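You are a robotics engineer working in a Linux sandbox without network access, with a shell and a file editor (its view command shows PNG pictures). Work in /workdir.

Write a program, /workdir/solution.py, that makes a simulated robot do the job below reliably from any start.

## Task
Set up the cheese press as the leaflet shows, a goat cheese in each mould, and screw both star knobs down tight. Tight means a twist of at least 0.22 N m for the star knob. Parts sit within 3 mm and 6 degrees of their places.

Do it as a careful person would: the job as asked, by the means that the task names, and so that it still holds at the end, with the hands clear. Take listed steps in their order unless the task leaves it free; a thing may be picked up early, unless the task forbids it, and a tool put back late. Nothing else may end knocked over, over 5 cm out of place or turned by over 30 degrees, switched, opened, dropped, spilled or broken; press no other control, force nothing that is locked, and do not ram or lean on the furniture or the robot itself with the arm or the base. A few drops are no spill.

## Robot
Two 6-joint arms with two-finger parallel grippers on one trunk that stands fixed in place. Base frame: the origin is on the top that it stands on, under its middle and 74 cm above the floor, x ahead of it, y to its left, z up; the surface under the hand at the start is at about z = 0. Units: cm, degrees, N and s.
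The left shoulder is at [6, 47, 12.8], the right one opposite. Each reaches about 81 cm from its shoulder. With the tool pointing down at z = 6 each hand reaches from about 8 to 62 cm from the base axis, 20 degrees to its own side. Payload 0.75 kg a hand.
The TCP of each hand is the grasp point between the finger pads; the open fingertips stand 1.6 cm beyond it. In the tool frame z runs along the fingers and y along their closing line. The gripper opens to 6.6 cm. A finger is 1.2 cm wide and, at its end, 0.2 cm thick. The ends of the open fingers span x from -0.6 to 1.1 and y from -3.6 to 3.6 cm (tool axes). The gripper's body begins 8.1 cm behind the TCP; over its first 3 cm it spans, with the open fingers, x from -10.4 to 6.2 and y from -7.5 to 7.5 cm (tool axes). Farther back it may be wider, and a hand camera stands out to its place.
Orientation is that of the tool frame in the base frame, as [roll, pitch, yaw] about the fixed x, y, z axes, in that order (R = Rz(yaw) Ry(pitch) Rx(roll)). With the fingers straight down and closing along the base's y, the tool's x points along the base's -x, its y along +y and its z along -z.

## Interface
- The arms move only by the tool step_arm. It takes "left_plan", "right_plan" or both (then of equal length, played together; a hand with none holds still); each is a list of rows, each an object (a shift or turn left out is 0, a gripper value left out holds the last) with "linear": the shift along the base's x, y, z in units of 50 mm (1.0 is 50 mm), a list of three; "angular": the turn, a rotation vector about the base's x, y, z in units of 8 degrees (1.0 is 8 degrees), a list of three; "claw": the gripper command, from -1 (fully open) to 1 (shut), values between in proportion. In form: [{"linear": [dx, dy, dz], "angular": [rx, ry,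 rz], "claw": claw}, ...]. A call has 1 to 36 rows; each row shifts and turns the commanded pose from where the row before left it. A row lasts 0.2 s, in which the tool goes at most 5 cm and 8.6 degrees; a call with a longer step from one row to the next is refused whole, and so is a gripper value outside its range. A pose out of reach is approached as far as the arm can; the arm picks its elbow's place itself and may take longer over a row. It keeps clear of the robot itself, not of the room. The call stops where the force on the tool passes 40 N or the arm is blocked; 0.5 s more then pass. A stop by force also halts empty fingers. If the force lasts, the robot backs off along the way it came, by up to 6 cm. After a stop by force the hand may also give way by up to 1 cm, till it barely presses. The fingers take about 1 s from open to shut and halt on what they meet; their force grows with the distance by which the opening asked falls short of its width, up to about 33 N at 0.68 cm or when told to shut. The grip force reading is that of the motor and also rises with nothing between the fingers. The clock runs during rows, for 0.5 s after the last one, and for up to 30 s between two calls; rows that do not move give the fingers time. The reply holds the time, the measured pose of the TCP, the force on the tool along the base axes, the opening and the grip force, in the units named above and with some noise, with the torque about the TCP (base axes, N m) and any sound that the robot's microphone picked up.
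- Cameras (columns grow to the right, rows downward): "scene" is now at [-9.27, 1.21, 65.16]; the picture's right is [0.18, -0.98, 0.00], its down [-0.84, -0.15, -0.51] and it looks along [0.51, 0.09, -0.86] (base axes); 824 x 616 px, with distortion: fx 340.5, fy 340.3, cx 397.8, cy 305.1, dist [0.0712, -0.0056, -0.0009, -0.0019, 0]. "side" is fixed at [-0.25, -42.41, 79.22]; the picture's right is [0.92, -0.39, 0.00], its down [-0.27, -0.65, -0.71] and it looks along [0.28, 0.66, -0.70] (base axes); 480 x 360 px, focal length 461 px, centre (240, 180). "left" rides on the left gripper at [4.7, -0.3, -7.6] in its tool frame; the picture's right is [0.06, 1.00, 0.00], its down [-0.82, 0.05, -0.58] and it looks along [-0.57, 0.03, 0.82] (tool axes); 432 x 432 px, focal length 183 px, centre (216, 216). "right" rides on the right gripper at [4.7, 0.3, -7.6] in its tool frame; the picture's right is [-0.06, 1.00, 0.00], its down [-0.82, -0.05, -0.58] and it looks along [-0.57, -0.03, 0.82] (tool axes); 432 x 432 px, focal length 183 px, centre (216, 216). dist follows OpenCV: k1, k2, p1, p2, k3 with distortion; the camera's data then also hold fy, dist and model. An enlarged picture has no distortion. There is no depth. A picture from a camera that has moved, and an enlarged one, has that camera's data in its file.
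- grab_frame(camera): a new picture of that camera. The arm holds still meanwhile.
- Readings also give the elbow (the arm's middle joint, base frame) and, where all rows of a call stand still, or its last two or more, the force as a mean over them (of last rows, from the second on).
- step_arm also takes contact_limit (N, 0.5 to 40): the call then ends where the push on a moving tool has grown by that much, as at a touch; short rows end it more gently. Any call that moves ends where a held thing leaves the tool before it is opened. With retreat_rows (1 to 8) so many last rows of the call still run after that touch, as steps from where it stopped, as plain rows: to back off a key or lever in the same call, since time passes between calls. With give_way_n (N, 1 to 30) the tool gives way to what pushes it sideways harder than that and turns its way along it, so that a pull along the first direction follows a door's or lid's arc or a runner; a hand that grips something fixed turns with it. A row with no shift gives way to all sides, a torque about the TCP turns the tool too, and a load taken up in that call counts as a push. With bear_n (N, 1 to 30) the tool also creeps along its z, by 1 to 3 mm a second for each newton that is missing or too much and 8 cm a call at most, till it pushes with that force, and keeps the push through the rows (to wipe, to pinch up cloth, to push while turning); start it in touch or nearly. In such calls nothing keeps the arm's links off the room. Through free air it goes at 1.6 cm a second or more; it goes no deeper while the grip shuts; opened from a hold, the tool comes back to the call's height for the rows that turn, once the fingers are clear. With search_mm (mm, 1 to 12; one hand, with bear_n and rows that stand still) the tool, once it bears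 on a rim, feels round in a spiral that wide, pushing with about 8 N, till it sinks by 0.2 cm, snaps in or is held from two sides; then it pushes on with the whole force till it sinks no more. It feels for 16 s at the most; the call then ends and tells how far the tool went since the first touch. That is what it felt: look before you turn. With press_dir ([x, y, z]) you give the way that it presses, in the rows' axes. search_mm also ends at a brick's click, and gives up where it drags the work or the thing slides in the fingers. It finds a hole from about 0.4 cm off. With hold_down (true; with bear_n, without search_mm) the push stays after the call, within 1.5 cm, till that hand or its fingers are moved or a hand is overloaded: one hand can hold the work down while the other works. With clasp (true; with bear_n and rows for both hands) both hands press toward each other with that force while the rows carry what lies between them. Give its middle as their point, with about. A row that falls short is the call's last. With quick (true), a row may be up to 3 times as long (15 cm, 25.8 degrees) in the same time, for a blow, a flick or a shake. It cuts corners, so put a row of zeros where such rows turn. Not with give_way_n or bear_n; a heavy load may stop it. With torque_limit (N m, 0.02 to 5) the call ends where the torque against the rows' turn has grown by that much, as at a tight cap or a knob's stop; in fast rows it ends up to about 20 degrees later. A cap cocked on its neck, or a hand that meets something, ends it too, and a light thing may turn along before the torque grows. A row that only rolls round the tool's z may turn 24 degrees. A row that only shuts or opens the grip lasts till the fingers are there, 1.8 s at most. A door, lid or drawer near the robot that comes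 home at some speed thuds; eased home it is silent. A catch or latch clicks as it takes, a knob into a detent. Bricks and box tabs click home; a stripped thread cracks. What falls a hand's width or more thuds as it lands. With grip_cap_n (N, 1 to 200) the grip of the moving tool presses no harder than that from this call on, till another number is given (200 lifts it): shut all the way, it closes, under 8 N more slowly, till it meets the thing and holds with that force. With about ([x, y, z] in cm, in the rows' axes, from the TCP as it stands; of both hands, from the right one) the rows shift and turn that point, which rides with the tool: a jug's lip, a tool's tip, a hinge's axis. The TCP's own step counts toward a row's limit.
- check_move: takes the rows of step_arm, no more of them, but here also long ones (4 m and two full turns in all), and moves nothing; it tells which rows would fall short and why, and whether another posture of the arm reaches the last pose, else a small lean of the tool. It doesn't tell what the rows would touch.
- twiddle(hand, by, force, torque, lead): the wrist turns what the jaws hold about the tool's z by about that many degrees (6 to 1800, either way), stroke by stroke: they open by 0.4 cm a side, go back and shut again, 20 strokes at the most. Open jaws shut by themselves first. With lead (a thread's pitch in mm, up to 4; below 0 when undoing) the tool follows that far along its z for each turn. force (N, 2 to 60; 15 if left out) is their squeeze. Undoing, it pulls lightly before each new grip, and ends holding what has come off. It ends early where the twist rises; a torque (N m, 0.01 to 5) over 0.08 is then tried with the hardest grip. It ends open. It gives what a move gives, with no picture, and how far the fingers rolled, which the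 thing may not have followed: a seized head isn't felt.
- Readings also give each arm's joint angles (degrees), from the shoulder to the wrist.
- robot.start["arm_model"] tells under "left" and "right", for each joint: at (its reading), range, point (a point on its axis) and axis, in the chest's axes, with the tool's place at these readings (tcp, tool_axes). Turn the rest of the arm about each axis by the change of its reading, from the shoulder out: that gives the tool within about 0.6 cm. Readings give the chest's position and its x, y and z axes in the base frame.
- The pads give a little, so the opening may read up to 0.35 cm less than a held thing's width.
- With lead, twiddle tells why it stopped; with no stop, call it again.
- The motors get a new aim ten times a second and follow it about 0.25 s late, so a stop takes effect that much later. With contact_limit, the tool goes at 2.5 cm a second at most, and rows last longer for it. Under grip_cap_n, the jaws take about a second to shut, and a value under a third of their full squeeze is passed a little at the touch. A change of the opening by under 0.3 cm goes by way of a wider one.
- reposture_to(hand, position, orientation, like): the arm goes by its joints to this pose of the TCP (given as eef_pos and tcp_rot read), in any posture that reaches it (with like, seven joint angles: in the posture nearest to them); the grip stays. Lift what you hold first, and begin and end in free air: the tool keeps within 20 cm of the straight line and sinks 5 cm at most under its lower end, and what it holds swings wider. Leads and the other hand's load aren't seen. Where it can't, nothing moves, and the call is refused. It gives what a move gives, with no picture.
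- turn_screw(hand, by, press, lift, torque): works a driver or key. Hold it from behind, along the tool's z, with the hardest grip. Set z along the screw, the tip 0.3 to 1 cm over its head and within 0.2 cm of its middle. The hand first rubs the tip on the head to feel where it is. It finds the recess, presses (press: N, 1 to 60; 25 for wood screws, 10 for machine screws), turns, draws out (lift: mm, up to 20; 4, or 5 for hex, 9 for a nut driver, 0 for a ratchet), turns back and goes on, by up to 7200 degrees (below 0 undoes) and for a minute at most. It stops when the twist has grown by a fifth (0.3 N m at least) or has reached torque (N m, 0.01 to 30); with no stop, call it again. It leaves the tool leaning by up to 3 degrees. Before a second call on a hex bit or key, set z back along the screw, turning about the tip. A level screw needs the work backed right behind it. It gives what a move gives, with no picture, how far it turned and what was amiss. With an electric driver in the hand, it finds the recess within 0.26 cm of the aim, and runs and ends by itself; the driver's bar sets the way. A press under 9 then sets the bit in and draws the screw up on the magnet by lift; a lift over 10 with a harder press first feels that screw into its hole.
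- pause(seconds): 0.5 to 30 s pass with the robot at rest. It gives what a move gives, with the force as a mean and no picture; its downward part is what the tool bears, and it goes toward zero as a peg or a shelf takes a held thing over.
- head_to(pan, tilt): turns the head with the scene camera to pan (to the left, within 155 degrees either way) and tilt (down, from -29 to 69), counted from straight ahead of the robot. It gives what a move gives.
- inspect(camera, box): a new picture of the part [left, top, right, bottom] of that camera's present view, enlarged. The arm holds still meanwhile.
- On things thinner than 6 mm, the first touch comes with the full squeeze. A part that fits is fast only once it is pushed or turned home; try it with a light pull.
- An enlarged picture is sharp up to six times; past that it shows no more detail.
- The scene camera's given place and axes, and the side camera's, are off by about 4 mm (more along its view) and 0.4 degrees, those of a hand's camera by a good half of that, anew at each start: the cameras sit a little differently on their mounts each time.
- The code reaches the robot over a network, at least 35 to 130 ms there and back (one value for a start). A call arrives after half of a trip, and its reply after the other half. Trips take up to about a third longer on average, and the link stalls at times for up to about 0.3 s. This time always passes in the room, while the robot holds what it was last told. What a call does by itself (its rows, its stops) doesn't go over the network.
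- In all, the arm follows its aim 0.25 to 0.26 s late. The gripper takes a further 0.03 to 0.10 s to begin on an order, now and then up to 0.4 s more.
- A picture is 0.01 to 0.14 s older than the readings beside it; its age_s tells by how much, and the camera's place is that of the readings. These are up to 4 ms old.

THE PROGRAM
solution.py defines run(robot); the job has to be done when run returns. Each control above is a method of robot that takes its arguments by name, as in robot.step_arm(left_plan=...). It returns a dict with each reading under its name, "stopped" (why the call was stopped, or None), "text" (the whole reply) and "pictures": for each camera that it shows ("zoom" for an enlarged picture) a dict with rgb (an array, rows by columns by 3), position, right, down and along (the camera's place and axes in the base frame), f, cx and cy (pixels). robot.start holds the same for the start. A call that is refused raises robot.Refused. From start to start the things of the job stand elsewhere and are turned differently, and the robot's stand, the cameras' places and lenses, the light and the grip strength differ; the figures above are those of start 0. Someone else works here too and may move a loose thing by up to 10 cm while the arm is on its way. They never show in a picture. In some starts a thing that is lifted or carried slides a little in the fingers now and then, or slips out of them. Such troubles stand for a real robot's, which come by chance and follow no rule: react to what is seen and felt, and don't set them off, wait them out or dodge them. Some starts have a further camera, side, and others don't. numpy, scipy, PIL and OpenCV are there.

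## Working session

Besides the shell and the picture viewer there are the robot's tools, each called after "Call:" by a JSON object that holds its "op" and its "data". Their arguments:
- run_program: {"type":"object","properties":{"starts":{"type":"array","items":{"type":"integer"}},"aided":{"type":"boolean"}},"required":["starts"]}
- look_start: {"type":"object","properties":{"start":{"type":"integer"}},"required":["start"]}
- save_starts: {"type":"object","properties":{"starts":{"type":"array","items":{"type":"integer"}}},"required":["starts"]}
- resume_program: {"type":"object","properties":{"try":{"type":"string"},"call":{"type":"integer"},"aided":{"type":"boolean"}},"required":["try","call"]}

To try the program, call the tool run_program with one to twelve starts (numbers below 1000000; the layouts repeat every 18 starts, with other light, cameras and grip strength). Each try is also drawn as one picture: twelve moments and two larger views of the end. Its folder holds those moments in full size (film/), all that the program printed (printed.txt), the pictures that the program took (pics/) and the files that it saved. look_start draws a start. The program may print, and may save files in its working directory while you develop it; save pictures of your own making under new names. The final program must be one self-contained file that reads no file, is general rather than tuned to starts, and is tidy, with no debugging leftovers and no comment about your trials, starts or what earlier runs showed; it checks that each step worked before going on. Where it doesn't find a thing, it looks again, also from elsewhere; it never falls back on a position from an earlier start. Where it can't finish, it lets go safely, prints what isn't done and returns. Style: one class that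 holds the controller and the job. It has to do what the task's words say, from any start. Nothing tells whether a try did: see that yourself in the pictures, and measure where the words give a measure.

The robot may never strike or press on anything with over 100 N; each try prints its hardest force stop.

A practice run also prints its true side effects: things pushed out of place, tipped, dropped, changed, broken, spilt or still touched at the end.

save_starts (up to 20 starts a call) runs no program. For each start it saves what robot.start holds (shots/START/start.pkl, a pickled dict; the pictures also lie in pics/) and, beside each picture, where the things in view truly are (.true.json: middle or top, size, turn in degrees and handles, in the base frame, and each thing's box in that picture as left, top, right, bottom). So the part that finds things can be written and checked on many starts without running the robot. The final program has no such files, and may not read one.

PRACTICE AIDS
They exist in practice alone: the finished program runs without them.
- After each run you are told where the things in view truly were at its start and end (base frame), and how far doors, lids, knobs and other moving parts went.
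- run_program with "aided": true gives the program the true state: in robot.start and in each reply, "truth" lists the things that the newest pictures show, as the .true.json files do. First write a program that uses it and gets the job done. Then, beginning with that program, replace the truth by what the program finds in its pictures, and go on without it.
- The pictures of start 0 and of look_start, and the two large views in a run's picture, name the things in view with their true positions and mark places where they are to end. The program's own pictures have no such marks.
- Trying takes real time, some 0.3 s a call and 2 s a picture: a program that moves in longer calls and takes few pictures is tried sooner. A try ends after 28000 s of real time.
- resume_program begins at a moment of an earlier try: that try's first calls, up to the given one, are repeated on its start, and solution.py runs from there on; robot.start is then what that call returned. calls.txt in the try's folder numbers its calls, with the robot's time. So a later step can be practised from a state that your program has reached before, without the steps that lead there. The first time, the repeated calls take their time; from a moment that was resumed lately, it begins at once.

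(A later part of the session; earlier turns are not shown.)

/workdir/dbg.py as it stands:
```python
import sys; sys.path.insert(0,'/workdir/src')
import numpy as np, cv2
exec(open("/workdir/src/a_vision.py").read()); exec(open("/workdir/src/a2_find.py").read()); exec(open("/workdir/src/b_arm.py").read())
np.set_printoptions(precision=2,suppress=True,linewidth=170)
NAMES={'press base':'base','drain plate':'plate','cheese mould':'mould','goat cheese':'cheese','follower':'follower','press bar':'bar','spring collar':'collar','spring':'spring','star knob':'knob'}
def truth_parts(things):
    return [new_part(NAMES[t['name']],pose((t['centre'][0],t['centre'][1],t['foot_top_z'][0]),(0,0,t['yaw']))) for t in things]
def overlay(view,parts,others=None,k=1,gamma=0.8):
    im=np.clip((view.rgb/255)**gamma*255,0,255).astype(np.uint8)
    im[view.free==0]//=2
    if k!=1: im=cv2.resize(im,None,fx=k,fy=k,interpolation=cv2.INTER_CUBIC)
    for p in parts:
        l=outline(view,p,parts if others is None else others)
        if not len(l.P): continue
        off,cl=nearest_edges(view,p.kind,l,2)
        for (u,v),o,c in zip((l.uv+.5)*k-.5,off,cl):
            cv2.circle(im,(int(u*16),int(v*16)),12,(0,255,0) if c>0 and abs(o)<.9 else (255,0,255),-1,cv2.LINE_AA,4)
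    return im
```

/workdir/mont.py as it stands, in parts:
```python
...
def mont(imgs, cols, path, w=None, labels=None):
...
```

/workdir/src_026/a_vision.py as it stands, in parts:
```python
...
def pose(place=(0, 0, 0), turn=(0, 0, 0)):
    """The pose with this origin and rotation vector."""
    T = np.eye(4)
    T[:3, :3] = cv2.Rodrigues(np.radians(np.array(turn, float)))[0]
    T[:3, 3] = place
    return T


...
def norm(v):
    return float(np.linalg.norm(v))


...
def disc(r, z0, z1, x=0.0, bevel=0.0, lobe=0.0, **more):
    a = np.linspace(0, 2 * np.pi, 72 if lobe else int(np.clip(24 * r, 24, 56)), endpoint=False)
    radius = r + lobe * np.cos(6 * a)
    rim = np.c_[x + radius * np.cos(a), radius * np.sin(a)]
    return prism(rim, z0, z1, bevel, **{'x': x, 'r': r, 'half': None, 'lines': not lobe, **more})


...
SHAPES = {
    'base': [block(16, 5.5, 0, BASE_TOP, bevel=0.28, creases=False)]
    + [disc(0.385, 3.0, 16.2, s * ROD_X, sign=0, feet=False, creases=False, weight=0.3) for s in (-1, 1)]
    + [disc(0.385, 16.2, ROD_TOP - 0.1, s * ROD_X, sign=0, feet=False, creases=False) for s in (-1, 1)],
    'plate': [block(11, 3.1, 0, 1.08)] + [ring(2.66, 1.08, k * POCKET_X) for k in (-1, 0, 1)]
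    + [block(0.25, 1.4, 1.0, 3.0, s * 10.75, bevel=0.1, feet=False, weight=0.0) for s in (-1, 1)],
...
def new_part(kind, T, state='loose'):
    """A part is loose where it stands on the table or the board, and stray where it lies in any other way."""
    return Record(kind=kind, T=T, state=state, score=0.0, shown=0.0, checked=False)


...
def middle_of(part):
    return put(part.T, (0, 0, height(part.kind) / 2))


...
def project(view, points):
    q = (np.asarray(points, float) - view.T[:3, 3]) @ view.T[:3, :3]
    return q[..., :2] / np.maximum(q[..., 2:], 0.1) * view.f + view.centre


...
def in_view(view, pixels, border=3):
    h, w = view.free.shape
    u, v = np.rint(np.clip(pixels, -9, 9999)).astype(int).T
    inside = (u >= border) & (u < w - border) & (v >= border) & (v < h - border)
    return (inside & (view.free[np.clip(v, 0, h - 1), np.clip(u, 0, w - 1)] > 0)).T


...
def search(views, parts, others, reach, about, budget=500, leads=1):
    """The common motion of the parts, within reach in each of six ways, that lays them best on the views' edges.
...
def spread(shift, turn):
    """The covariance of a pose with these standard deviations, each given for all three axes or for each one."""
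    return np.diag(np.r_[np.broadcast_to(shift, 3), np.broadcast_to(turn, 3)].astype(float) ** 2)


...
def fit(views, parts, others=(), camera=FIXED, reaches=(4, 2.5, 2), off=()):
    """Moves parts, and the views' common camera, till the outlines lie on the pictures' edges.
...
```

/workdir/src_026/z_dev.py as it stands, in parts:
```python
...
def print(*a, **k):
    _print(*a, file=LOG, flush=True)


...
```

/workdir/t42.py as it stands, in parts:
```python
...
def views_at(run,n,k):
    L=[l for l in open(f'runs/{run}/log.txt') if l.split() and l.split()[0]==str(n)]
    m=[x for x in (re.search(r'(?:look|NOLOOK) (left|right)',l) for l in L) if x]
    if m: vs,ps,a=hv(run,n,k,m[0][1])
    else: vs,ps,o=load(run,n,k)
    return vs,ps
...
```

View /workdir/pics/a.png

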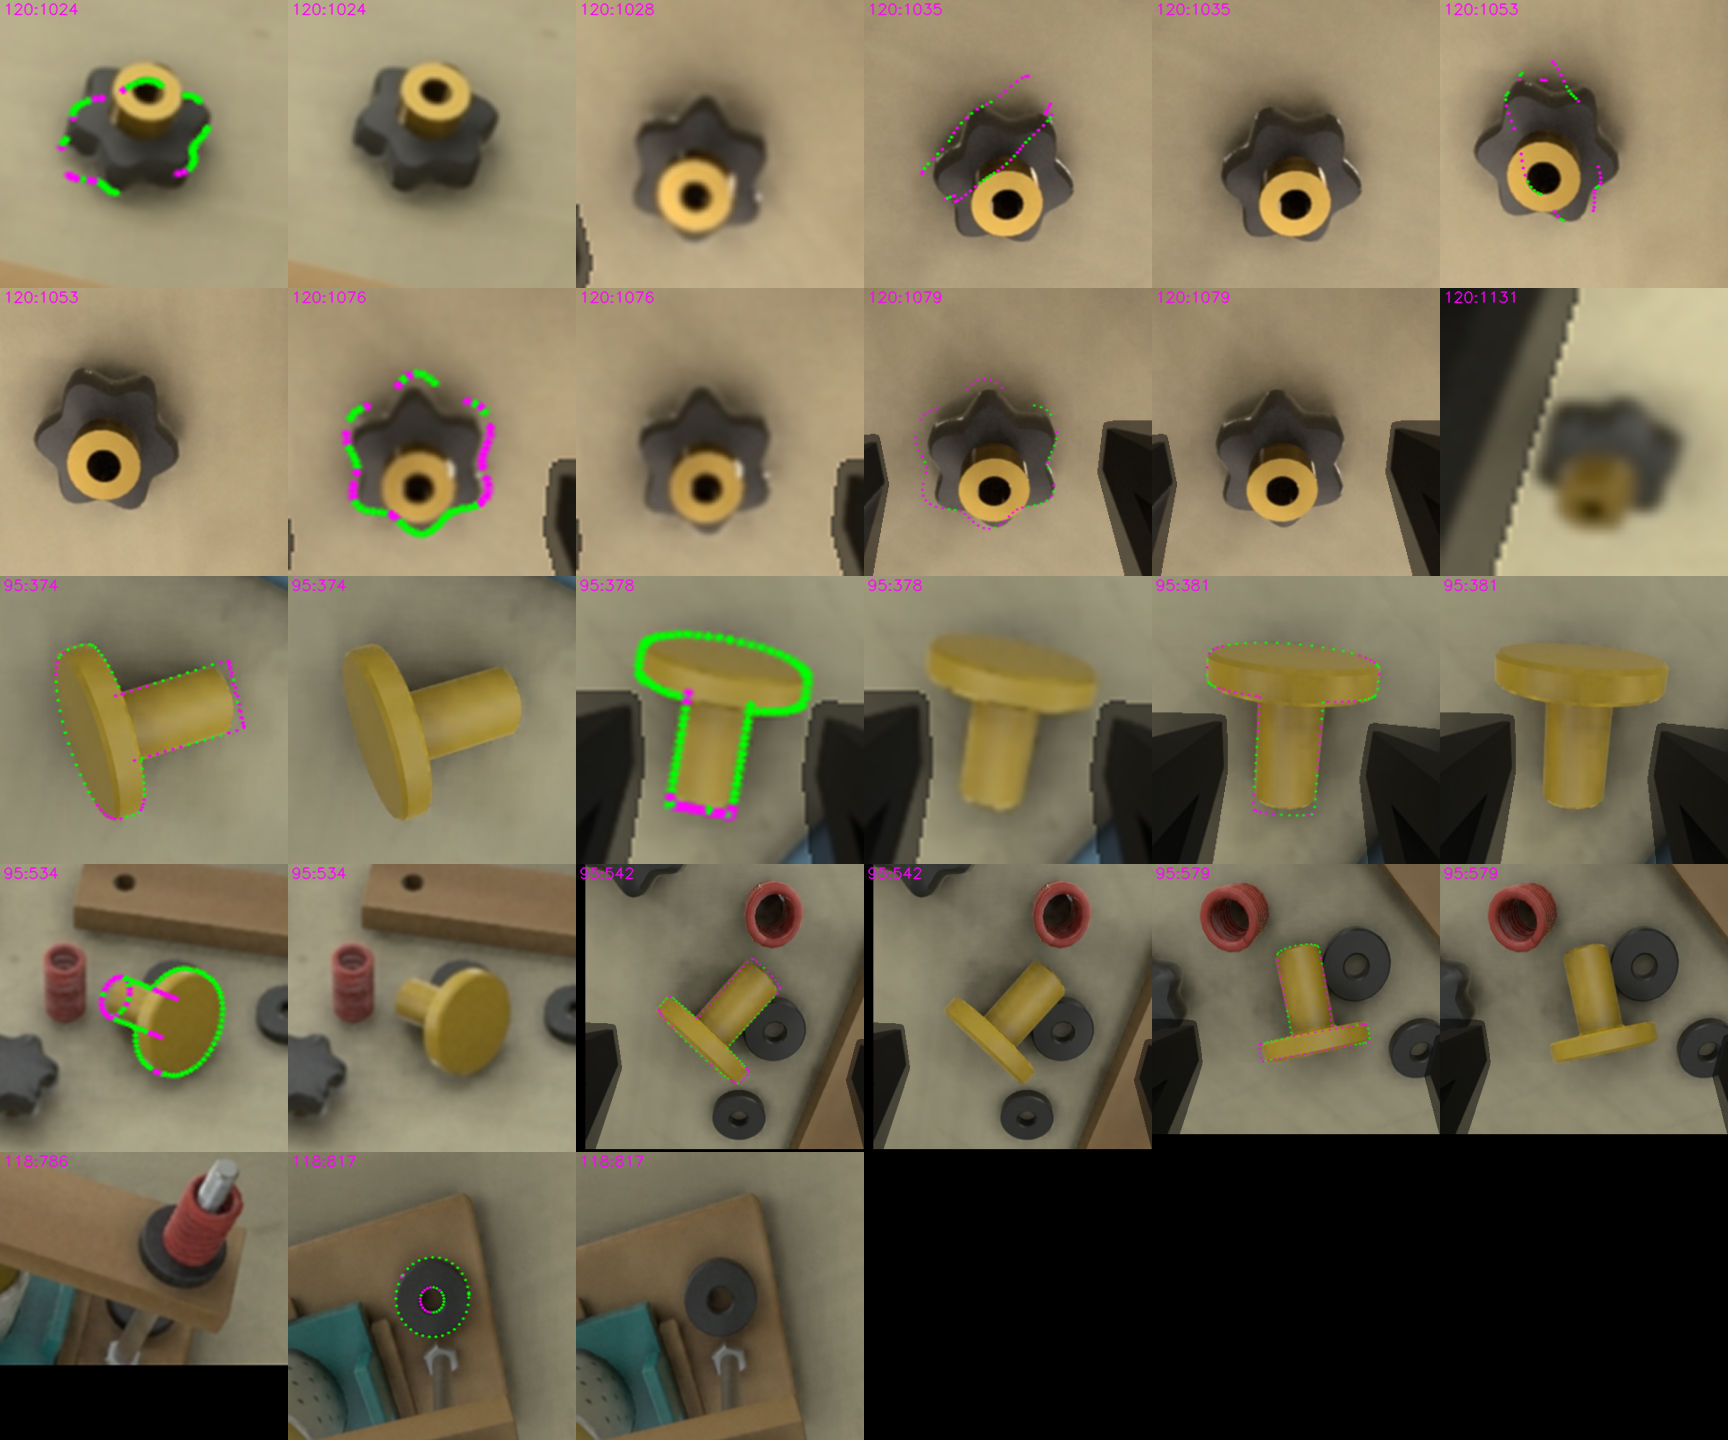

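```bash
cd /workdir && sed -n 60,84p src/a_vision.py; sed -n 150,452p src/a_vision.py
```

```text
def upright(T, place):
    """The pose at this place that stands upright and faces the way that T does."""
    return pose(place, (0, 0, yaw_of(T)))


def wrap(angle, period=360):
    return (angle + period / 2) % period - period / 2


# ---------------------------------------------------------------- the shapes of the parts


def prism(rim, z0, z1, bevel, **more):
    """An upright solid with this outline. Its edges are drawn a little inside where they are rounded."""
    along = np.roll(rim, -1, 0) - np.roll(rim, 1, 0)
    along /= np.linalg.norm(along, axis=1, keepdims=True)
    fields = dict(bore=0, sign=1, lines=True, feet=True, creases=True, solid=True, weight=1.0)
    return Record(rim=rim, out=along[:, ::-1] * [1, -1], z0=z0, z1=z1, inset=0.29 * bevel, **{**fields, **more})


def disc(r, z0, z1, x=0.0, bevel=0.0, lobe=0.0, **more):
    a = np.linspace(0, 2 * np.pi, 72 if lobe else int(np.clip(24 * r, 24, 56)), endpoint=False)
    radius = r + lobe * np.cos(6 * a)
    rim = np.c_[x + radius * np.cos(a), radius * np.sin(a)]
    return prism(rim, z0, z1, bevel, **{'x': x, 'r': r, 'half': None, 'lines': not lobe, **more})
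    return max(s.z1 for s in SHAPES[kind])


def middle_of(part):
    return put(part.T, (0, 0, height(part.kind) / 2))


def overturned(part):
    """The pose of a part with its foot and top exchanged."""
    return part.T @ pose((0, 0, height(part.kind)), (180, 0, 0))


def rims(solid):
    return np.vstack([np.c_[solid.rim, np.full(len(solid.rim), z)] for z in (solid.z0, solid.z1)])


def edges_of(part, eye):
    """Points on the edges that face the eye: place, tangent, outward direction, sign and weight of each."""
    eye = put(inv(part.T), eye)
    rows = []

    def add(points, tangent, out, sign, weight, keep):
        n = len(points)
        rows.append(np.c_[points, np.broadcast_to(tangent, (n, 3)), np.broadcast_to(out, (n, 3)),
                          np.broadcast_to(sign, n), np.broadcast_to(weight, n)][keep])

    for s in SHAPES[part.kind]:
        if not s.weight:
            continue
        n = len(s.rim)
        facing = ((eye[:2] - s.rim) * s.out).sum(1) > 0
        tangent = np.c_[-s.out[:, 1], s.out[:, 0], np.zeros(n)]
        for z, up in ((s.z1, 1), (s.z0, -1))[:1 + s.feet]:
            face = (eye[2] - z) * up > 0
            points = np.c_[s.rim - s.inset * s.out, np.full(n, z - up * s.inset)]
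            if not s.solid:
                add(points, tangent, np.c_[s.out, np.zeros(n)], s.sign, s.weight, np.full(n, face or not s.r))
                continue
            out = np.c_[s.out, np.full(n, up)]
            add(points, tangent, out, s.sign, s.weight, facing != face)
            add(points, tangent, out, 0, 0.4 * s.weight, facing & face & s.creases)
        way = eye[:2] - (s.x, 0)
        if s.lines and norm(way) > 1.05 * s.r:
            z = np.linspace(s.z0, s.z1, int(np.clip(5 * (s.z1 - s.z0), 3, 14)) + 2)[1:-1]
            for side in (-1, 1):
                a = np.arctan2(way[1], way[0]) + side * np.arccos(s.r / norm(way))
                out = np.array([np.cos(a), np.sin(a), 0])
                add(np.outer(z, (0, 0, 1)) + s.r * out + (s.x, 0, 0), (0, 0, 1), out, s.sign, s.weight, z == z)
    E = np.vstack(rows)
    R = part.T[:3, :3]
    return np.c_[put(part.T, E[:, :3]), E[:, 3:6] @ R.T, E[:, 6:9] @ R.T, E[:, 9:]]


def hides(part, points, eye, margin):
    """Which of the points the part, grown by the margin, hides from the eye."""
    back = inv(part.T)
    P = put(back, points)
    D = put(back, eye) - P
    D[np.abs(D) < 1e-6] = 1e-6
    hidden = np.zeros(len(P), bool)
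    for s in SHAPES[part.kind]:
        if not s.solid:
            continue
        Q = P - (s.x, 0, 0)
        slack = margin - s.inset
        spans = [(2, s.z0 - min(slack, 0), s.z1 + min(slack, 0))]
        if s.half:
            spans += [(k, -s.half[k] - slack, s.half[k] + slack) for k in (0, 1)]
        t0, t1 = np.zeros(len(P)), np.ones(len(P))
        for k, low, high in spans:
            a, b = (low - Q[:, k]) / D[:, k], (high - Q[:, k]) / D[:, k]
            t0, t1 = np.maximum(t0, np.minimum(a, b)), np.minimum(t1, np.maximum(a, b))
        hit = t0 < t1
        if s.r:
            def off(t):
                return np.hypot(Q[:, 0] + t * D[:, 0], Q[:, 1] + t * D[:, 1])
            nearest = -(Q[:, :2] * D[:, :2]).sum(1) / (D[:, :2] ** 2).sum(1)
            hit &= (off(np.clip(nearest, t0, t1)) < s.r + slack) & (np.maximum(off(t0), off(t1)) > s.bore - slack)
        hidden |= hit
    return hidden


# ---------------------------------------------------------------- pictures


def new_view(picture):
    """A picture with its camera; the pose's axes are the picture's right, its down and the line of sight."""
    u, _, vt = np.linalg.svd(np.array([picture['right'], picture['down'], picture['along']], float).T)
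    T = pose(picture['position'])
    T[:3, :3] = u @ vt
    rgb = cv2.GaussianBlur(np.asarray(picture['rgb'], np.float32), (0, 0), 0.8)
    return Record(T=T, f=picture['f'], centre=np.array([picture['cx'], picture['cy']]) - 0.5, rgb=rgb,
                  log=np.log(rgb + 12), free=np.ones(rgb.shape[:2], np.uint8))


def project(view, points):
    q = (np.asarray(points, float) - view.T[:3, 3]) @ view.T[:3, :3]
    return q[..., :2] / np.maximum(q[..., 2:], 0.1) * view.f + view.centre


def on_level(view, pixels, z):
    """Where the lines of sight of these pixels meet the height z."""
    pixels = np.asarray(pixels, float)
    rays = np.concatenate([(pixels - view.centre) / view.f, np.ones(pixels.shape[:-1] + (1,))], -1) @ view.T[:3, :3].T
    return view.T[:3, 3] + rays * ((z - view.T[2, 3]) / np.minimum(rays[..., 2:], -1e-3))


def sample(image, pixels):
    """The image's values at a two-dimensional array of places."""
    pixels = np.clip(pixels, -9, 9999).astype(np.float32)
    return cv2.remap(image, pixels[..., 0], pixels[..., 1], cv2.INTER_LINEAR, borderMode=cv2.BORDER_REPLICATE)


def in_view(view, pixels, border=3):
    h, w = view.free.shape
    u, v = np.rint(np.clip(pixels, -9, 9999)).astype(int).T
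    inside = (u >= border) & (u < w - border) & (v >= border) & (v < h - border)
    return (inside & (view.free[np.clip(v, 0, h - 1), np.clip(u, 0, w - 1)] > 0)).T


def outline(view, part, others=()):
    """The edge points of a part that the view shows, with their pixels and outward normals in the picture."""
    eye = view.T[:3, 3]
    E = edges_of(part, eye)
    E = E[in_view(view, project(view, E[:, :3])) & ((E[:, :3] - eye) @ view.T[:3, 2] > 1)]
    for other in others:
        if len(E):
            E = E[~hides(other, E[:, :3], eye, -0.04 if other is part else 0.12)]
    P = E[:, :3]
    uv = project(view, P)
    along = project(view, P + 0.01 * E[:, 3:6]) - uv
    n = along[:, ::-1] * [1, -1] / (np.linalg.norm(along, axis=1, keepdims=True) + 1e-9)
    n *= np.where(((project(view, P + 0.01 * E[:, 6:9]) - uv) * n).sum(1) < 0, -1, 1)[:, None]
    return Record(P=P, uv=uv, n=n, sign=E[:, 9], weight=E[:, 10])


def contrast(view, kind, line, at, width):
    """How clear an edge there is at each of the places tried for each point of the outline: up to 1."""
    mix, clear = TINTS[kind]
    step = sample(view.log, at - width * line.n[:, None]) - sample(view.log, at + width * line.n[:, None])
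    signed = np.clip(step @ np.float32(mix) / clear, -0.5, 1)
    step = np.abs(step)
    any_way = np.minimum(np.maximum(np.maximum(step[..., 0], step[..., 1]), step[..., 2]) / 0.16, 1) * 1.3 - 0.3
    return np.where(line.sign[:, None] > 0, signed, any_way) * in_view(view, at, 0)


def search(views, parts, others, reach, about, budget=500, leads=1):
    """The common motion of the parts, within reach in each of six ways, that lays them best on the views' edges.

    It goes from coarse to fine, follows so many leads, and gives the motion as a pose and the outlines' match there.
    """
    lines = [(view, p.kind, outline(view, p, others)) for view in views for p in parts]
    stride = 1 + sum(len(line.P) for *_, line in lines) // 300
    lines = [(view, kind, Record(**{k: v[::stride] for k, v in vars(line).items()}))
             for view, kind, line in lines if len(line.P) > 3]
    length = max(sum(line.weight.sum() for *_, line in lines), 12)
    ways = np.flatnonzero(reach)

    def refine(motion, reach, leads):
        nudged = [moved(motion, 0.01 * np.eye(6)[k], about) for k in ways]
        flows = []
        for view, _, line in lines:
            line.uv = project(view, put(motion, line.P))
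            flows.append(np.stack([project(view, put(T, line.P)) - line.uv for T in nudged], 1) * 100)
        pace = np.sqrt(np.median((np.vstack(flows) ** 2).sum(2), 0)) + 1e-6
        width = 1.3
        while np.prod(2 * np.ceil(reach * pace / width) + 1) > budget:
            width *= 1.15
        axes = [np.linspace(-r, r, 2 * int(np.ceil(r * p / width)) + 1) for r, p in zip(reach, pace)]
        steps = np.stack(np.meshgrid(*axes), -1).reshape(-1, len(ways))
        total = sum(line.weight @ contrast(view, kind, line, line.uv[:, None] + steps @ flow, max(1.5, 0.8 * width))
                    for (view, kind, line), flow in zip(lines, flows)) / length
        doubts, results = 0.02 * ((steps / reach) ** 2).sum(1), []
        for _ in range(leads if width > 1.6 else 1):
            k = (total - doubts).argmax()
            result = moved(motion, steps[k] @ np.eye(6)[ways], about), float(total[k])
            if width > 1.6:
                result = refine(result[0], np.minimum(0.7 * reach, 1.4 * width / pace), 1)
            results.append((result[1] - doubts[k], result))
            doubts[(np.abs(steps - steps[k]) * pace < 1.6 * width).all(1)] = 9
        return max(results, key=lambda pair: pair[0])[1]
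    return refine(np.eye(4), np.array(reach, float)[ways], leads) if lines else (np.eye(4), 0.0)


def nearest_edges(view, kind, line, reach):
    """For each point of the outline, how far along its normal the picture's edge lies, and how clear it is."""
    s = np.arange(-reach - 1.5, reach + 1.6, 0.5)
    at = line.uv[:, None] + s[:, None] * line.n[:, None]
    side = (line.n[:, ::-1] * [1, -1])[:, None]
    profile = (sample(view.rgb, at - side) + sample(view.rgb, at) + sample(view.rgb, at + side)) / 3
    slope = np.linalg.norm(profile[:, 3:-1] - profile[:, 1:-3], axis=2)
    log = np.log(profile + 12)
    step = log[:, :-6] - log[:, 6:]
    mix, clear = TINTS[kind]
    clarity = np.where(line.sign[:, None] > 0, step @ np.float32(mix) / clear, np.abs(step).max(2) / 0.12)
    a, b, c = slope[:, :-2], slope[:, 1:-1], slope[:, 2:]
    merit = (b >= a) & (b >= c) & (clarity > 0.3)
    merit = merit * np.sqrt(b * np.clip(clarity, 0, 1.5)) * np.exp(-0.7 * (s[3:-3] / reach) ** 2)
    pick = np.arange(len(merit)), merit.argmax(1)
    a, b, c = a[pick], b[pick], c[pick]
    offset = s[3:-3][pick[1]] + np.clip(0.25 * (a - c) / np.minimum(a - 2 * b + c, -1e-3), -0.5, 0.5)
    return offset, np.clip(clarity[pick], 0, 1) * (merit[pick] > 0)


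def spread(shift, turn):
    """The covariance of a pose with these standard deviations, each given for all three axes or for each one."""
    return np.diag(np.r_[np.broadcast_to(shift, 3), np.broadcast_to(turn, 3)].astype(float) ** 2)


FIXED = spread(0, 0)


def on_table(kind, shift):
    """The covariance of a part that stands on a level surface."""
    return spread((shift, shift, 0), (0, 0, (kind in SYMMETRY) * shift * (30 if kind == 'knob' else 5)))


def fit(views, parts, others=(), camera=FIXED, reaches=(4, 2.5, 2), off=()):
    """Moves parts, and the views' common camera, till the outlines lie on the pictures' edges.

    parts holds pairs of a part and its covariance; off tells how far the camera, and then each part, already is from
    where it was expected. Each part gets a score: the share of its outline that was found. The new covariance of
    the camera and of each part is returned.
    """
    doubt = block_diag(camera, *(doubt for _, doubt in parts))
    free = np.diag(doubt) > 0
    prior = inv(doubt[np.ix_(free, free)])
    total = np.r_[off, np.zeros(len(free) - len(off))]
    for reach in reaches:
        A, residuals, sigmas, weights, owners, shown = [], [], [], [], [], []
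        for view, (k, (part, _)) in itertools.product(views, enumerate(parts)):
            eye, R = view.T[:3, 3], view.T[:3, :3]
            line = outline(view, part, others)
            part.score = part.shown = 0.0
            if not len(line.P):
                continue
            offset, clarity = nearest_edges(view, part.kind, line, reach)
            q = (line.P - eye) @ R
            scale = view.f / q[:, 2]
            g = np.c_[line.n, -(line.n * q[:, :2]).sum(1) / q[:, 2]] * scale[:, None] @ R.T
            rows = np.zeros((len(g), len(free)))
            rows[:, :6] = -np.c_[g, np.radians(np.cross(line.P - eye, g))]
            rows[:, 6 * k + 6:6 * k + 12] = np.c_[g, np.radians(np.cross(line.P - part.T[:3, 3], g))]
            A.append(rows[:, free])
            residuals.append(offset)
            sigmas.append(np.hypot(0.35, 0.012 * scale))
            weights.append(line.weight * clarity)
            shown.append(line.weight)
            owners.append(np.full(len(g), k))
        if not A:
            break
        A, (r, sigma, weight, owner, shown) = np.vstack(A), map(np.concatenate, (residuals, sigmas, weights, owners, shown))
        step = np.zeros(len(free))
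        for softness in np.linspace(reach / 2, 0, 6) if free.any() else ():
            w = weight / (1 + ((r - A @ step[free]) / (1.3 * sigma + softness)) ** 2) ** 2 / (2 * sigma) ** 2
            doubt[np.ix_(free, free)] = left = inv((A.T * w) @ A + prior)
            step[free] = left @ (A.T @ (w * r) - prior @ total[free])
        total += step
        for view in views:
            view.T = moved(view.T, step[:6])
        found = np.minimum(2 * weight, shown) * (np.abs(r - A @ step[free]) < 0.3 + 1.5 * sigma)
        for k, (part, _) in enumerate(parts):
            part.T = moved(part.T, step[6 * k + 6:6 * k + 12])
            part.shown = float(shown[owner == k].sum())
            part.score = float(found[owner == k].sum() / max(part.shown, 12))
    return [doubt[k:k + 6, k:k + 6] for k in range(0, len(doubt), 6)]


def share_found(parts):
    """The share of these parts' outlines that their last fit found."""
    return sum(p.score * p.shown for p in parts) / max(sum(p.shown for p in parts), 12)


def settle_on(views, part, others, reach, turn=0.0):
    """Slides and turns a standing part to where the views show it; gives the match of its outline."""
    turn = 30 if part.kind == 'knob' else turn * (part.kind in SYMMETRY)
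    motion, match = search(views, [part], others, (reach, reach, 0, 0, 0, turn), part.T[:3, 3], 1500 if turn else 500)
    part.T = motion @ part.T
    return match


def find_mouth(views, mould, others):
    """Turns a mould end for end where the views say so: its open end shows the inner edge of a rim."""
    sight = views[0].T[:3, 3] - middle_of(mould)
    ends = [mould.T, overturned(mould)][::1 if sight @ mould.T[:3, 2] > 0 else -1]
    mouth = new_part('mouth', ends[0])
    fit(views, [(mouth, spread(0.03, 0))], [p for p in others if p is not mould], reaches=(2,))
    if mouth.shown > 25 and sight @ ends[0][:3, 2] > 2.8 + 0.2 * norm(sight):
        mould.T = ends[mouth.score < 0.38]


def fit_freely(views, part, others, reach):
    """Moves and tilts a part that may lie in any way to where the views show it."""
    turns = np.array((4, 4, 3)) if part.kind in LONG else 12 * (np.abs(part.T[:3, 2]) < 0.8)
    for ways in ((reach, reach, reach, 0, 0, 3 * (part.kind in LONG)), (0.3, 0.3, 0, *turns)):
        part.T = search(views, [part], others, ways, middle_of(part), 1500, 2)[0] @ part.T
    if part.kind == 'knob':
        spins = [new_part('knob', part.T @ pose(turn=(0, 0, a))) for a in range(0, 60, 10)]
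        fit(views, [(spin, FIXED) for spin in spins], [p for p in others if p is not part], reaches=(2,))
        part.T = max(spins, key=lambda spin: spin.score).T
    fit(views, [(part, spread(0.3, turns.max() / 3))], others, reaches=(5, 4, 3, 2))
    if part.kind == 'mould':
        find_mouth(views, part, others)
```

```bash
cd /workdir && f(){ awk -v a=$2 -v b=$3 '$1>=a && $1<=b' runs/026_start$1/log.txt | grep -v " steer \| lower " | cut -c1-${4:-150}; }; f 124 40 100 | grep -v " press \|survey"; echo; f 124 855 960 | grep -v " press \|survey\|in hand\|checkpoint"| grep -v "look [a-z]* \[[^]]*\] \[[^]]*\] [a-z]"; echo; f 97 400 480 | grep -v " press \|survey\|checkpoint" | grep -v "look [a-z]* \[[^]]*\] \[[^]]*\] [a-z]"
```

```text
  53   55     in hand [ 0.01  0.   -0.03 -0.1   0.66 -0.06] 0.94 307
  53   55   sunk plate (0, 0, 0) z 0.1 left 0.31
  57   58    look left [ 0.05  0.01  0.09  0.29 -0.05 -0.08] [0.87] [ 0.04  0.07  0.29 -0.47 -4.81  0.23] *pla:0.97 bas:0.92
  57   58   examine plate True free 0.97 dz 0.29 tilt 4.8 seated 0.72 [ 0.19 -0.15]
  57   58 MISHAP the plate does not sit in its place
  63   72 ======== checkpoint plate
  63   72 plan plate stray left cost 0.6 [22.36  4.28] yaw -98 [ 0.17  0.   -0.98] 
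  66   79    look left [-0.09  0.    0.02  0.14  0.16  0.18] [0.92] [-0.1   0.01  0.02  0.32  0.    0.13] *pla:0.98 bas:0.95
  69   80    look left [ 0.01 -0.03 -0.03 -0.16  0.08 -0.06] [0.91] [ 0.02 -0.02 -0.04 -0.24  0.25 -0.1 ] *pla:0.99 bas:0.93
  77   88   gripped plate 6.14 26.9
  80   89     in hand [ 0.05  0.01  0.01 -0.01 -0.18  0.06] 0.94 315
  82   91     in hand [-0.01  0.    0.02 -0.12 -0.01  0.03] 0.99 179
  82   91    look left [ 0.01  0.   -0.01  0.03  0.05 -0.01] [0.93] bas:0.94
  84   92     in hand [-0.   -0.    0.    0.08 -0.03 -0.05] 0.99 179
  84   92    look left [ 0.01 -0.    0.01  0.02  0.04  0.05] [0.86] bas:0.91
  86   92    head [ 0.01  0.07 -0.09 -0.11  0.   -0.01] 0.98 103
  89   94    head [-0.04 -0.03  0.03 -0.11  0.01 -0.  ] 1.0 104
  99  101     in hand [-0.01  0.   -0.03 -0.04 -1.07  0.01] 0.97 303
  99  101   BLOCKED plate (0, 0, 0) z 0.1 left 0.36

 855  782 DROP spring [27.18 -3.1  13.24]
 857  787 MISHAP the spring has slipped out of the fingers
 868  797    stray spring 0.74 [30.14 -6.28  0.81] [0.8  0.6  0.01]
 872  813    stray spring 0.88 [30.38 -6.19  0.23] [ 0.79  0.61 -0.01]
 876  821    look right [ 0.04  0.   -0.    0.02 -0.01  0.01] [0.74] [-0.12  0.11  0.09  0.47 -0.61 -0.01] *spr:0.68 kno:0.68 fol:0.74 mou:0.71 mou:1.
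 879  823 MISHAP no spring can be brought to its place
 888  855    stray spring 0.83 [30.15 -6.23  0.4 ] [-0.79 -0.61 -0.01]
 892  864    look right [-0.1   0.09 -0.02 -0.32  0.06 -0.11] [0.75] [ 0.17 -0.05 -0.06 -0.43  0.55  0.08] *spr:0.76 col:1.00 pla:0.89 bas:0.97
 895  866 MISHAP no spring can be brought to its place
 904  898    stray spring 0.87 [30.22 -6.4   0.42] [-0.78 -0.63 -0.02]
 908  910    look right [ 0.12 -0.09  0.09  0.19 -0.12  0.19] [0.63] [-0.01  0.09  0.17 -0.47  0.66 -1.06] *spr:0.75 col:0.33 fol:0.41 fol:0.28 mou:0.
 911  912 MISHAP no spring can be brought to its place
 920  950    stray spring 0.84 [30.24 -6.17  0.29] [ 0.79  0.61 -0.01]
 924  958    look right [ 0.18 -0.06  0.06  0.01  0.21  0.2 ] [0.67] [ 0.04 -0.16  0.42  1.5  -1.96 -1.17] *spr:0.64 col:1.00 col:0.86 fol:0.31 fol:0.
 927  960 plan spring stray left cost 13.8 [28.89 -7.4 ] yaw 37 [ 0.77  0.   -0.64] [38.5 -5. ]
 931  995    look left [-0.03 -0.04  0.04  0.04  0.28 -0.01] [0.8] [-0.16  0.05 -0.36 -0.68  0.89  0.75] *spr:0.88 col:1.00 mou:0.84 pla:0.52 bas:0.73
 934  996    look left [ 0.08 -0.03 -0.01 -0.05 -0.01 -0.  ] [0.59] [ 0.14 -0.06  0.14  1.56 -2.04  0.11] *spr:0.64 mou:0.92 pla:0.30 bas:0.80
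 944 1006   gripped spring 1.66 11.6
 949 1014    NOLOOK left [0. 0. 0. 0. 0. 0.] [0.0] 
 952 1014    NOLOOK left [0. 0. 0. 0. 0. 0.] [0.0] 
 960 1020   sunk spring (0, 0, 0) z 0.0 left 0.13

 401  410    look left [-0.03  0.   -0.04 -0.22 -0.13  0.07] [0.91] [  0.03  -0.06  -0.22 -10.44   0.86   2.88] *fol:0.71 col:0.91 col:0.94 col:1.00 k
 402  412 plan follower stray left cost 5.2 [42.31 16.33] yaw -41 [ 0.5   0.   -0.87] 
 405  417    look left [-0.01  0.08  0.03  0.04 -0.05  0.13] [0.83] [-0.04  0.65  0.54 19.9  -0.52  4.05] *fol:0.31 col:0.05 kno:0.96 kno:0.90 spr:1.0
 405  417 MISHAP the follower is not where it was
 410  428    gone follower [42.31 16.33  2.07] 0.22
 415  428    stray follower 0.56 [42.59 14.72  1.59] [ 0.12 -0.97 -0.19]
 419  447    stray follower 0.0 [28.31 16.79  5.31] [-0.62 -0.42  0.66]
 422  456    stray follower 0
 428  466    stray follower 0.61 [42.26 14.57  2.25] [ 0.07 -0.99 -0.12]
 432  489    look left [-0.07 -0.    0.02 -0.   -0.11  0.04] [0.91] [ 0.1   0.06 -0.08  3.84 -0.25  1.42] *fol:0.72 spr:0.96 col:0.98 col:0.85 kno:0.9
 433  490 plan follower stray left cost 14.9 [42.22 16.62] yaw 95 [ 0.98  0.   -0.21] [32.5 -8. ]
 436  519    look left [-0.07  0.05  0.04 -0.26 -0.43  0.01] [0.91] [ 0.08  0.01 -0.16 -1.14 -0.04 -0.39] *fol:0.79 col:0.93 col:0.78 col:0.96 kno:0.9
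 439  521    look left [ 0.01  0.02 -0.03 -0.13 -0.11 -0.05] [0.92] [ 0.04 -0.03  0.08  0.71  0.04  0.13] *fol:0.69 col:0.94 col:0.85 col:0.95 kno:0.8
 455  535   gripped follower 1.63 19.0
 458  536     in hand [-0.04 -0.03  0.17  0.14  0.73 -0.36] 0.74 118
 460  541     in hand [-0.03  0.03  0.13 -0.01  0.65  0.02] 0.6 59
 464  543     in hand [ 0.15 -0.04 -0.19  0.04  3.44 -0.13] 0.72 129
 472  550 MISHAP the left hand does not get to its place
 474  554 lay aside follower [31.  1.] ['3.1', '3.1', '3.1', '3.3', '3.1', '3.1', '3.1', '3.1', '3.1', '3.1']
 476  560     in hand [-0.04  0.04  0.18 -0.02  0.84  0.08] 0.75 66
 479  561     in hand [-0.    0.01  0.01 -0.01  0.05  0.05] 0.73 128
```

```bash
cd /workdir && cat > t46.py <<'E'
from bench import *
from t42 import views_at
import dbg
ims=[];lab=[]
run='026_start120'
for variant in (0,1):
  if variant:
    SHAPES['knob'][1:]=[disc(0.85,0,1.3,weight=0.0),disc(.85,0,0.01,sign=0,lines=False,creases=True,bevel=.05,weight=1.5)]
  for n in (1024,1028,1035,1053,1076,1079,1131):
    k=len(glob.glob(f'runs/{run}/ov/{n:04d}_*.pkl'))-1
    vs,ps=views_at(run,n,k)
    best=None
    for z in (2.22,):
        p=new_part('knob',pose((34.6,-4.9,z),(180,0,0)))
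        p.T=search(vs,[p],[p],(1,1,0,0,0,30),p.T[:3,3],3000,3)[0]@p.T
        fit(vs,[(p,spread((.3,.3,0.2),(0,0,5)))],[p],reaches=(4,3,2))
    print(variant,n,p.T[:3,3],round(p.score,2),p.shown)
    v=max([v for v in vs if in_view(v,project(v,middle_of(p))[None],0)[0]],key=lambda v:v.f); u,w=project(v,middle_of(p)).astype(int)+400; R=int(3*v.f/norm(v.T[:3,3]-middle_of(p)))
    im=np.pad(overlay(v,[p],[p]),((400,400),(400,400),(0,0))); ims.append(im[max(w-R,0):w+R,max(u-R,0):u+R]); lab.append('%d %.2f'%(n,p.score))
mont(ims,7,'pics/a.png',labels=lab,w=250)
E
OMP_NUM_THREADS=1 python3 t46.py
```

```text
0 1024 [35.01 -4.74  2.25] 0.72 53.0
0 1028 [35.03 -4.73  2.36] 0.95 59.0
0 1035 [35.06 -4.66  2.45] 0.84 116.0
0 1053 [35.09 -4.71  2.41] 0.9 118.0
0 1076 [35.   -4.64  2.3 ] 0.98 59.0
0 1079 [35.08 -4.6   2.45] 0.72 118.0
0 1131 [35.01 -4.97  2.25] 0.86 42.0
1 1024 [34.92 -4.73  2.29] 0.69 92.19999999999996
1 1028 [35.02 -4.74  2.43] 0.72 101.59999999999997
1 1035 [35.04 -4.68  2.51] 0.66 197.19999999999996
1 1053 [35.07 -4.76  2.51] 0.62 203.19999999999996
1 1076 [34.97 -4.68  2.41] 0.78 101.59999999999997
1 1079 [35.06 -4.62  2.49] 0.59 199.2
1 1131 [35.02 -5.11  2.12] 0.69 70.59999999999998
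```

View /workdir/pics/a.png

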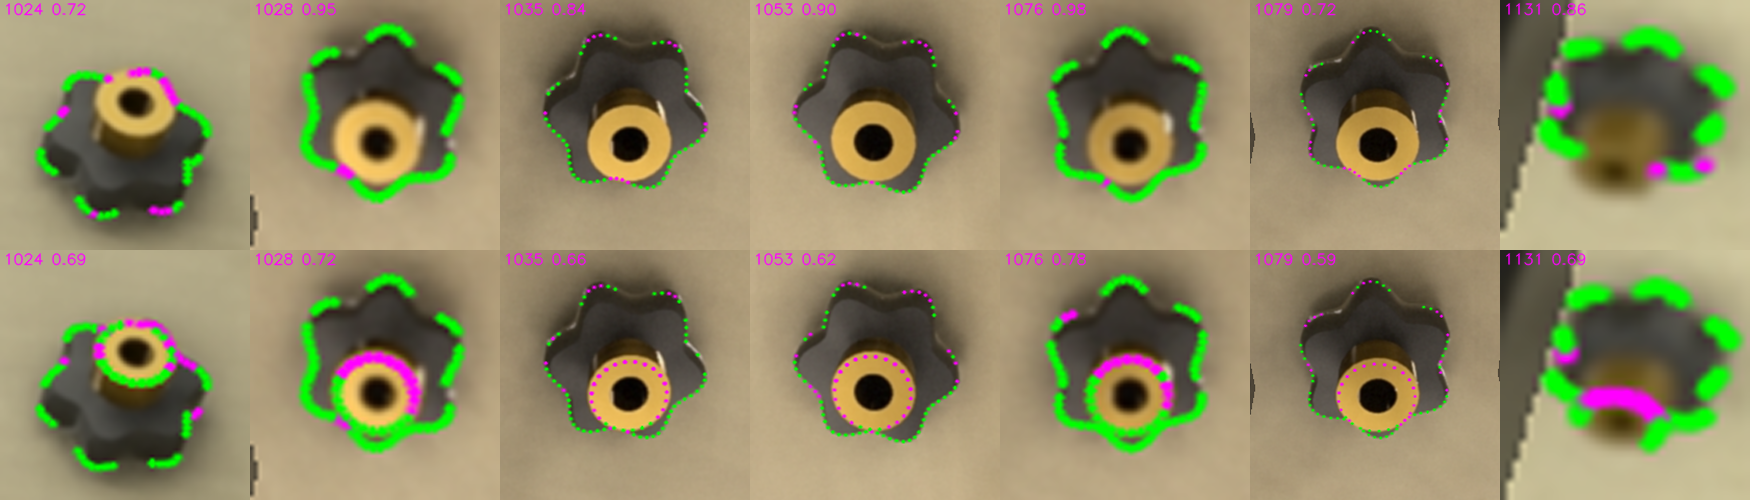

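```bash
cd /workdir && f(){ awk -v a=$2 -v b=$3 '$1>=a && $1<=b' runs/026_start$1/log.txt | grep -v " steer \| lower " | cut -c1-${4:-130}; }; f 98 455 900 | grep -v "survey\|checkpoint" | grep -v "look [a-z]* \[[^]]*\] \[[^]]*\] [a-z]" | grep -v " press " | head -120
```

```text
 458  471    look right [-0.07 -0.21 -0.07 -0.09  0.    0.13] [0.54] [ 0.   0.   0.   0.   0.  -1.6] *bar:0.00 col:1.00 col:0.81 k
 458  471 MISHAP the bar is not where it was
 463  481    gone bar [46.38 -0.39  0.  ] 0.07
 464  484 plan bar loose right cost 2.2 [44.06 -8.44] yaw 89 [ 0.28  0.   -0.96] 
 467  491    look right [ 0.05 -0.12  0.13 -0.08 -0.03  0.03] [0.9] [ 0.08 -0.01  0.    0.    0.    0.06] *bar:0.98 col:0.89 col:0
 472  494    look right [-0.03 -0.06 -0.01 -0.03  0.04 -0.02] [0.83] [-0.05 -0.01  0.    0.    0.   -0.12] *bar:0.96 col:0.86 col:
 478  500   gripped bar 3.32 32.6
 481  501     in hand [-0.07 -0.   -0.05 -0.13  0.35 -0.1 ] 0.94 105
 483  505     in hand [ 0.08 -0.   -0.01  0.01 -0.16  0.03] 0.93 83
 486  507     in hand [ 0.05 -0.   -0.02  0.02 -0.05  0.01] 0.95 83
 488  507    head [ 0.13 -0.11 -0.12  0.17  0.16  0.3 ] 0.64 137
 491  510    head [-0.02 -0.01  0.07  0.11  0.13 -0.03] 0.65 139
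 506  520     in hand [ 0.11 -0.   -0.05  0.06 -0.1   0.03] 0.95 101
 506  520   sunk bar (0, 0, 0) z 6.8 left -0.04
 514  525     in hand [ 0.11  0.   -0.04  0.09 -0.24  0.04] 0.71 99
 514  525   BLOCKED bar (0, 0, 0) z 4.4 left 0.45
 529  536     in hand [ 0.08 -0.   -0.02  0.01 -0.25  0.04] 0.88 101
 529  536   BLOCKED bar (0, 0, 0) z 4.0 left 0.82
 541  544     in hand [ 0.    0.   -0.01  0.14 -0.35  0.23] 0.69 102
 541  544   BLOCKED bar (0, 0.12, 0) z 4.1 left 0.81
 544  547     in hand [-0.03 -0.    0.01 -0.03 -0.11 -0.02] 0.95 82
 546  547    head [-0.04  0.26 -0.07 -0.08  0.02  0.26] 0.64 139
 551  551    head [ 0.01  0.06 -0.01  0.11  0.12  0.02] 0.67 138
 563  560     in hand [-0.01 -0.    0.    0.05  0.24 -0.04] 0.96 100
 563  560   sunk bar (0, -0.12, 0) z 6.8 left 0.05
 571  565     in hand [ 0.07 -0.   -0.04 -0.33  1.86 -0.62] 0.87 99
 571  565   sunk bar (0, -0.12, 0) z 4.4 left 0.12
 576  567     in hand [-0.   -0.   -0.06 -0.29  4.53 -0.35] 0.86 103
 576  567   BLOCKED bar (0, -0.12, 0) z 2.0 left 2.62
 589  577     in hand [-0.02  0.    0.01  0.37  1.17  0.31] 0.68 106
 589  577   BLOCKED bar (0.12, 0, 0) z 3.8 left 1.40
 605  589     in hand [-0.06  0.    0.01  0.15 -0.26  0.18] 0.81 107
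 605  589   BLOCKED bar (-0.12, 0, 0) z 4.4 left 0.37
 609  592     in hand [ 0.01 -0.01  0.   -0.02 -0.18  0.04] 0.9 83
 611  592    head [ 0.03  0.05  0.02 -0.07  0.04  0.21] 0.61 134
 616  596    head [-0.01  0.04 -0.06  0.11  0.1   0.11] 0.62 136
 625  603     in hand [-0.01  0.   -0.    0.02  0.04 -0.02] 0.94 107
 625  603   BLOCKED bar (0, 0, 0.4) z 6.8 left 0.88
 630  607     in hand [ 0.01 -0.    0.   -0.01 -0.03  0.04] 0.9 83
 632  607    head [-0.06  0.06 -0.03  0.03  0.08  0.13] 0.6 134
 635  609    head [ 0.01  0.04 -0.01  0.15  0.1   0.13] 0.6 135
 650  620     in hand [-0.01  0.    0.    0.05  0.02 -0.02] 0.88 107
 650  620   sunk bar (0, 0, -0.4) z 6.8 left -0.16
 658  625     in hand [-0.02  0.   -0.   -0.06  0.13 -0.12] 0.79 107
 658  625   sunk bar (0, 0, -0.4) z 4.4 left 0.30
 662  627     in hand [ 0.08 -0.   -0.04 -0.03  0.48 -0.04] 0.76 106
 662  627   BLOCKED bar (0, 0, -0.4) z 2.0 left 2.69
 676  637     in hand [ 0.08  0.    0.01  0.02 -3.99  0.01] 0.68 100
 676  637   BLOCKED bar (0.15, 0.15, 0) z 3.9 left 0.91
 680  641     in hand [-0.01 -0.   -0.01  0.02  0.74  0.01] 0.88 81
 682  641    head [-0.07  0.2  -0.05 -0.02 -0.03  0.17] 0.63 136
 686  644    head [0.01 0.09 0.01 0.13 0.05 0.04] 0.65 136
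 700  654     in hand [-0.06  0.    0.02  0.1   0.02  0.04] 0.89 101
 700  654   BLOCKED bar (-0.15, -0.15, 0) z 6.8 left 0.95
 704  657     in hand [-0.02 -0.    0.01  0.02  0.01  0.03] 0.89 82
 706  657    head [ 0.04  0.03 -0.04  0.02  0.05  0.22] 0.61 136
 710  660    head [-0.01  0.04 -0.04  0.17  0.06  0.05] 0.64 136
 725  671     in hand [ 0.    0.03 -0.11  0.    1.21 -0.23] 0.56 102
 726  672   BLOCKED bar (0.15, -0.15, 0) z 6.8 left 0.41
 729  675     in hand [-0.03 -0.04  0.01  0.57  1.9   0.87] 0.57 83
 732  676    head [-0.01  0.05 -0.06 -0.43 -0.08  0.68] 0.63 136
 735  678    head [-0.    0.03  0.01 -0.02  0.02  0.15] 0.64 135
 746  686     in hand [-0.16  0.01  0.15 -0.15  0.8  -0.18] 0.88 108
 746  686   BLOCKED bar (-0.15, 0.15, 0) z 6.8 left 0.85
 747  687 MISHAP the bar did not go into its place
 749  691 lay aside bar [  8.5 -18.5] ['0.3', '0.5', '0.4', '0.8', '0.8', '0.6', '0.4', '1.0', '0.5', '0.5']
 751  699     in hand [-0.04  0.01  0.05 -0.04 -0.01 -0.03] 0.96 83
 753  700     in hand [-0.01  0.    0.   -0.03  0.01  0.01] 0.98 83
 762  706     in hand [-0.02  0.01  0.02 -0.07 -0.01 -0.02] 0.98 111
 762  706   sunk bar (0, 0, 0) z 0.2 left 0.09
 766  708    look right [-0.    0.01  0.04  0.02 -0.    0.03] [1.0] [-0.33  0.24 -0.24  0.49 -0.29 -0.06] *bar:0.93 bas:1.00
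 766  708   examine bar False free 0.93 dz -0.24 tilt 0.6 seated 0.94 [-0.07 -0.12]
 770  718 plan bar loose right cost 2.5 [  8.5  -18.22] yaw 150 [ 0.28  0.   -0.96] 
 773  725    look right [-0.04 -0.04  0.17 -0.05  0.14 -0.04] [0.85] [-0.38 -0.13  0.    0.    0.    0.04] *bar:0.97 bas:0.87
 778  728    look right [-0.04  0.01 -0.05 -0.04 -0.04 -0.05] [0.97] [-0.03 -0.03  0.    0.    0.   -0.12] *bar:0.93
 786  736   gripped bar 3.32 33.1
 789  737     in hand [ 0.02  0.01 -0.08 -0.07  0.03  0.03] 0.96 102
 791  744     in hand [ 0.28 -0.01  0.06 -0.23  9.72 -0.26] 0.6 83
 794  746     in hand [-0.09  0.    0.16 -0.04  1.36  0.01] 0.86 84
 794  746 MISHAP the bar has turned in the fingers
 796  750 lay aside bar [  8.5 -18.5] ['0.3', '0.6', '0.4', '0.8', '0.9', '0.7', '0.4', '1.1', '0.3', '0.5']
 798  758     in hand [ 0.11  0.   -0.06  0.01 -0.1   0.06] 0.96 83
 801  759     in hand [ 0.06  0.   -0.04 -0.05 -0.06  0.  ] 0.96 83
 813  768     in hand [ 0.18 -0.01 -0.07 -0.02 -0.1   0.05] 0.97 113
 813  768   sunk bar (0, 0, 0) z 0.0 left -0.01
 817  771    look right [-0.03  0.    0.01  0.02  0.02  0.05] [0.81] [-0.04  0.11 -0.15 -0.25  0.18  0.09] *bar:0.96 bas:0.81
 817  771   examine bar False free 0.96 dz -0.15 tilt 0.3 seated 0.96 [-0.07 -0.06]
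 821  780 plan bar loose right cost 2.5 [  8.98 -18.73] yaw 151 [ 0.28  0.   -0.96] 
 824  788    look right [ 0.03 -0.03  0.12  0.01 -0.02  0.03] [0.92] [-0.26  0.06  0.    0.    0.   -0.86] *bar:0.93 bas:0.81
 827  789    look right [-0.04 -0.04 -0.01 -0.04  0.05 -0.04] [0.94] [-0.06 -0.04  0.    0.    0.   -0.04] *bar:0.96
 836  797   gripped bar 3.32 32.7
 839  799     in hand [ 0.07  0.01 -0.19 -0.22 -0.18 -0.35] 0.98 101
 841  806     in hand [ 0.1  -0.01 -0.03 -0.1  -0.13 -0.14] 0.94 83
 844  808     in hand [ 0.09 -0.   -0.03  0.02 -0.1   0.02] 0.91 82
 846  808    head [ 0.17 -0.14 -0.15  0.25  0.13  0.24] 0.65 138
 850  811    head [-0.01  0.   -0.04  0.14  0.11  0.06] 0.65 139
 865  822     in hand [ 0.15 -0.   -0.06  0.04 -0.15  0.03] 0.95 100
 865  822   sunk bar (0, 0, 0) z 6.8 left 0.08
 875  828     in hand [ 0.11 -0.   -0.03 -0.07 -0.57 -0.17] 0.81 99
 875  828   BLOCKED bar (0, 0, 0) z 4.4 left 0.41
 890  839     in hand [ 0.09  0.   -0.02  0.18 -0.51  0.32] 0.84 98
 890  839   BLOCKED bar (0, 0, 0) z 4.0 left 0.83
```

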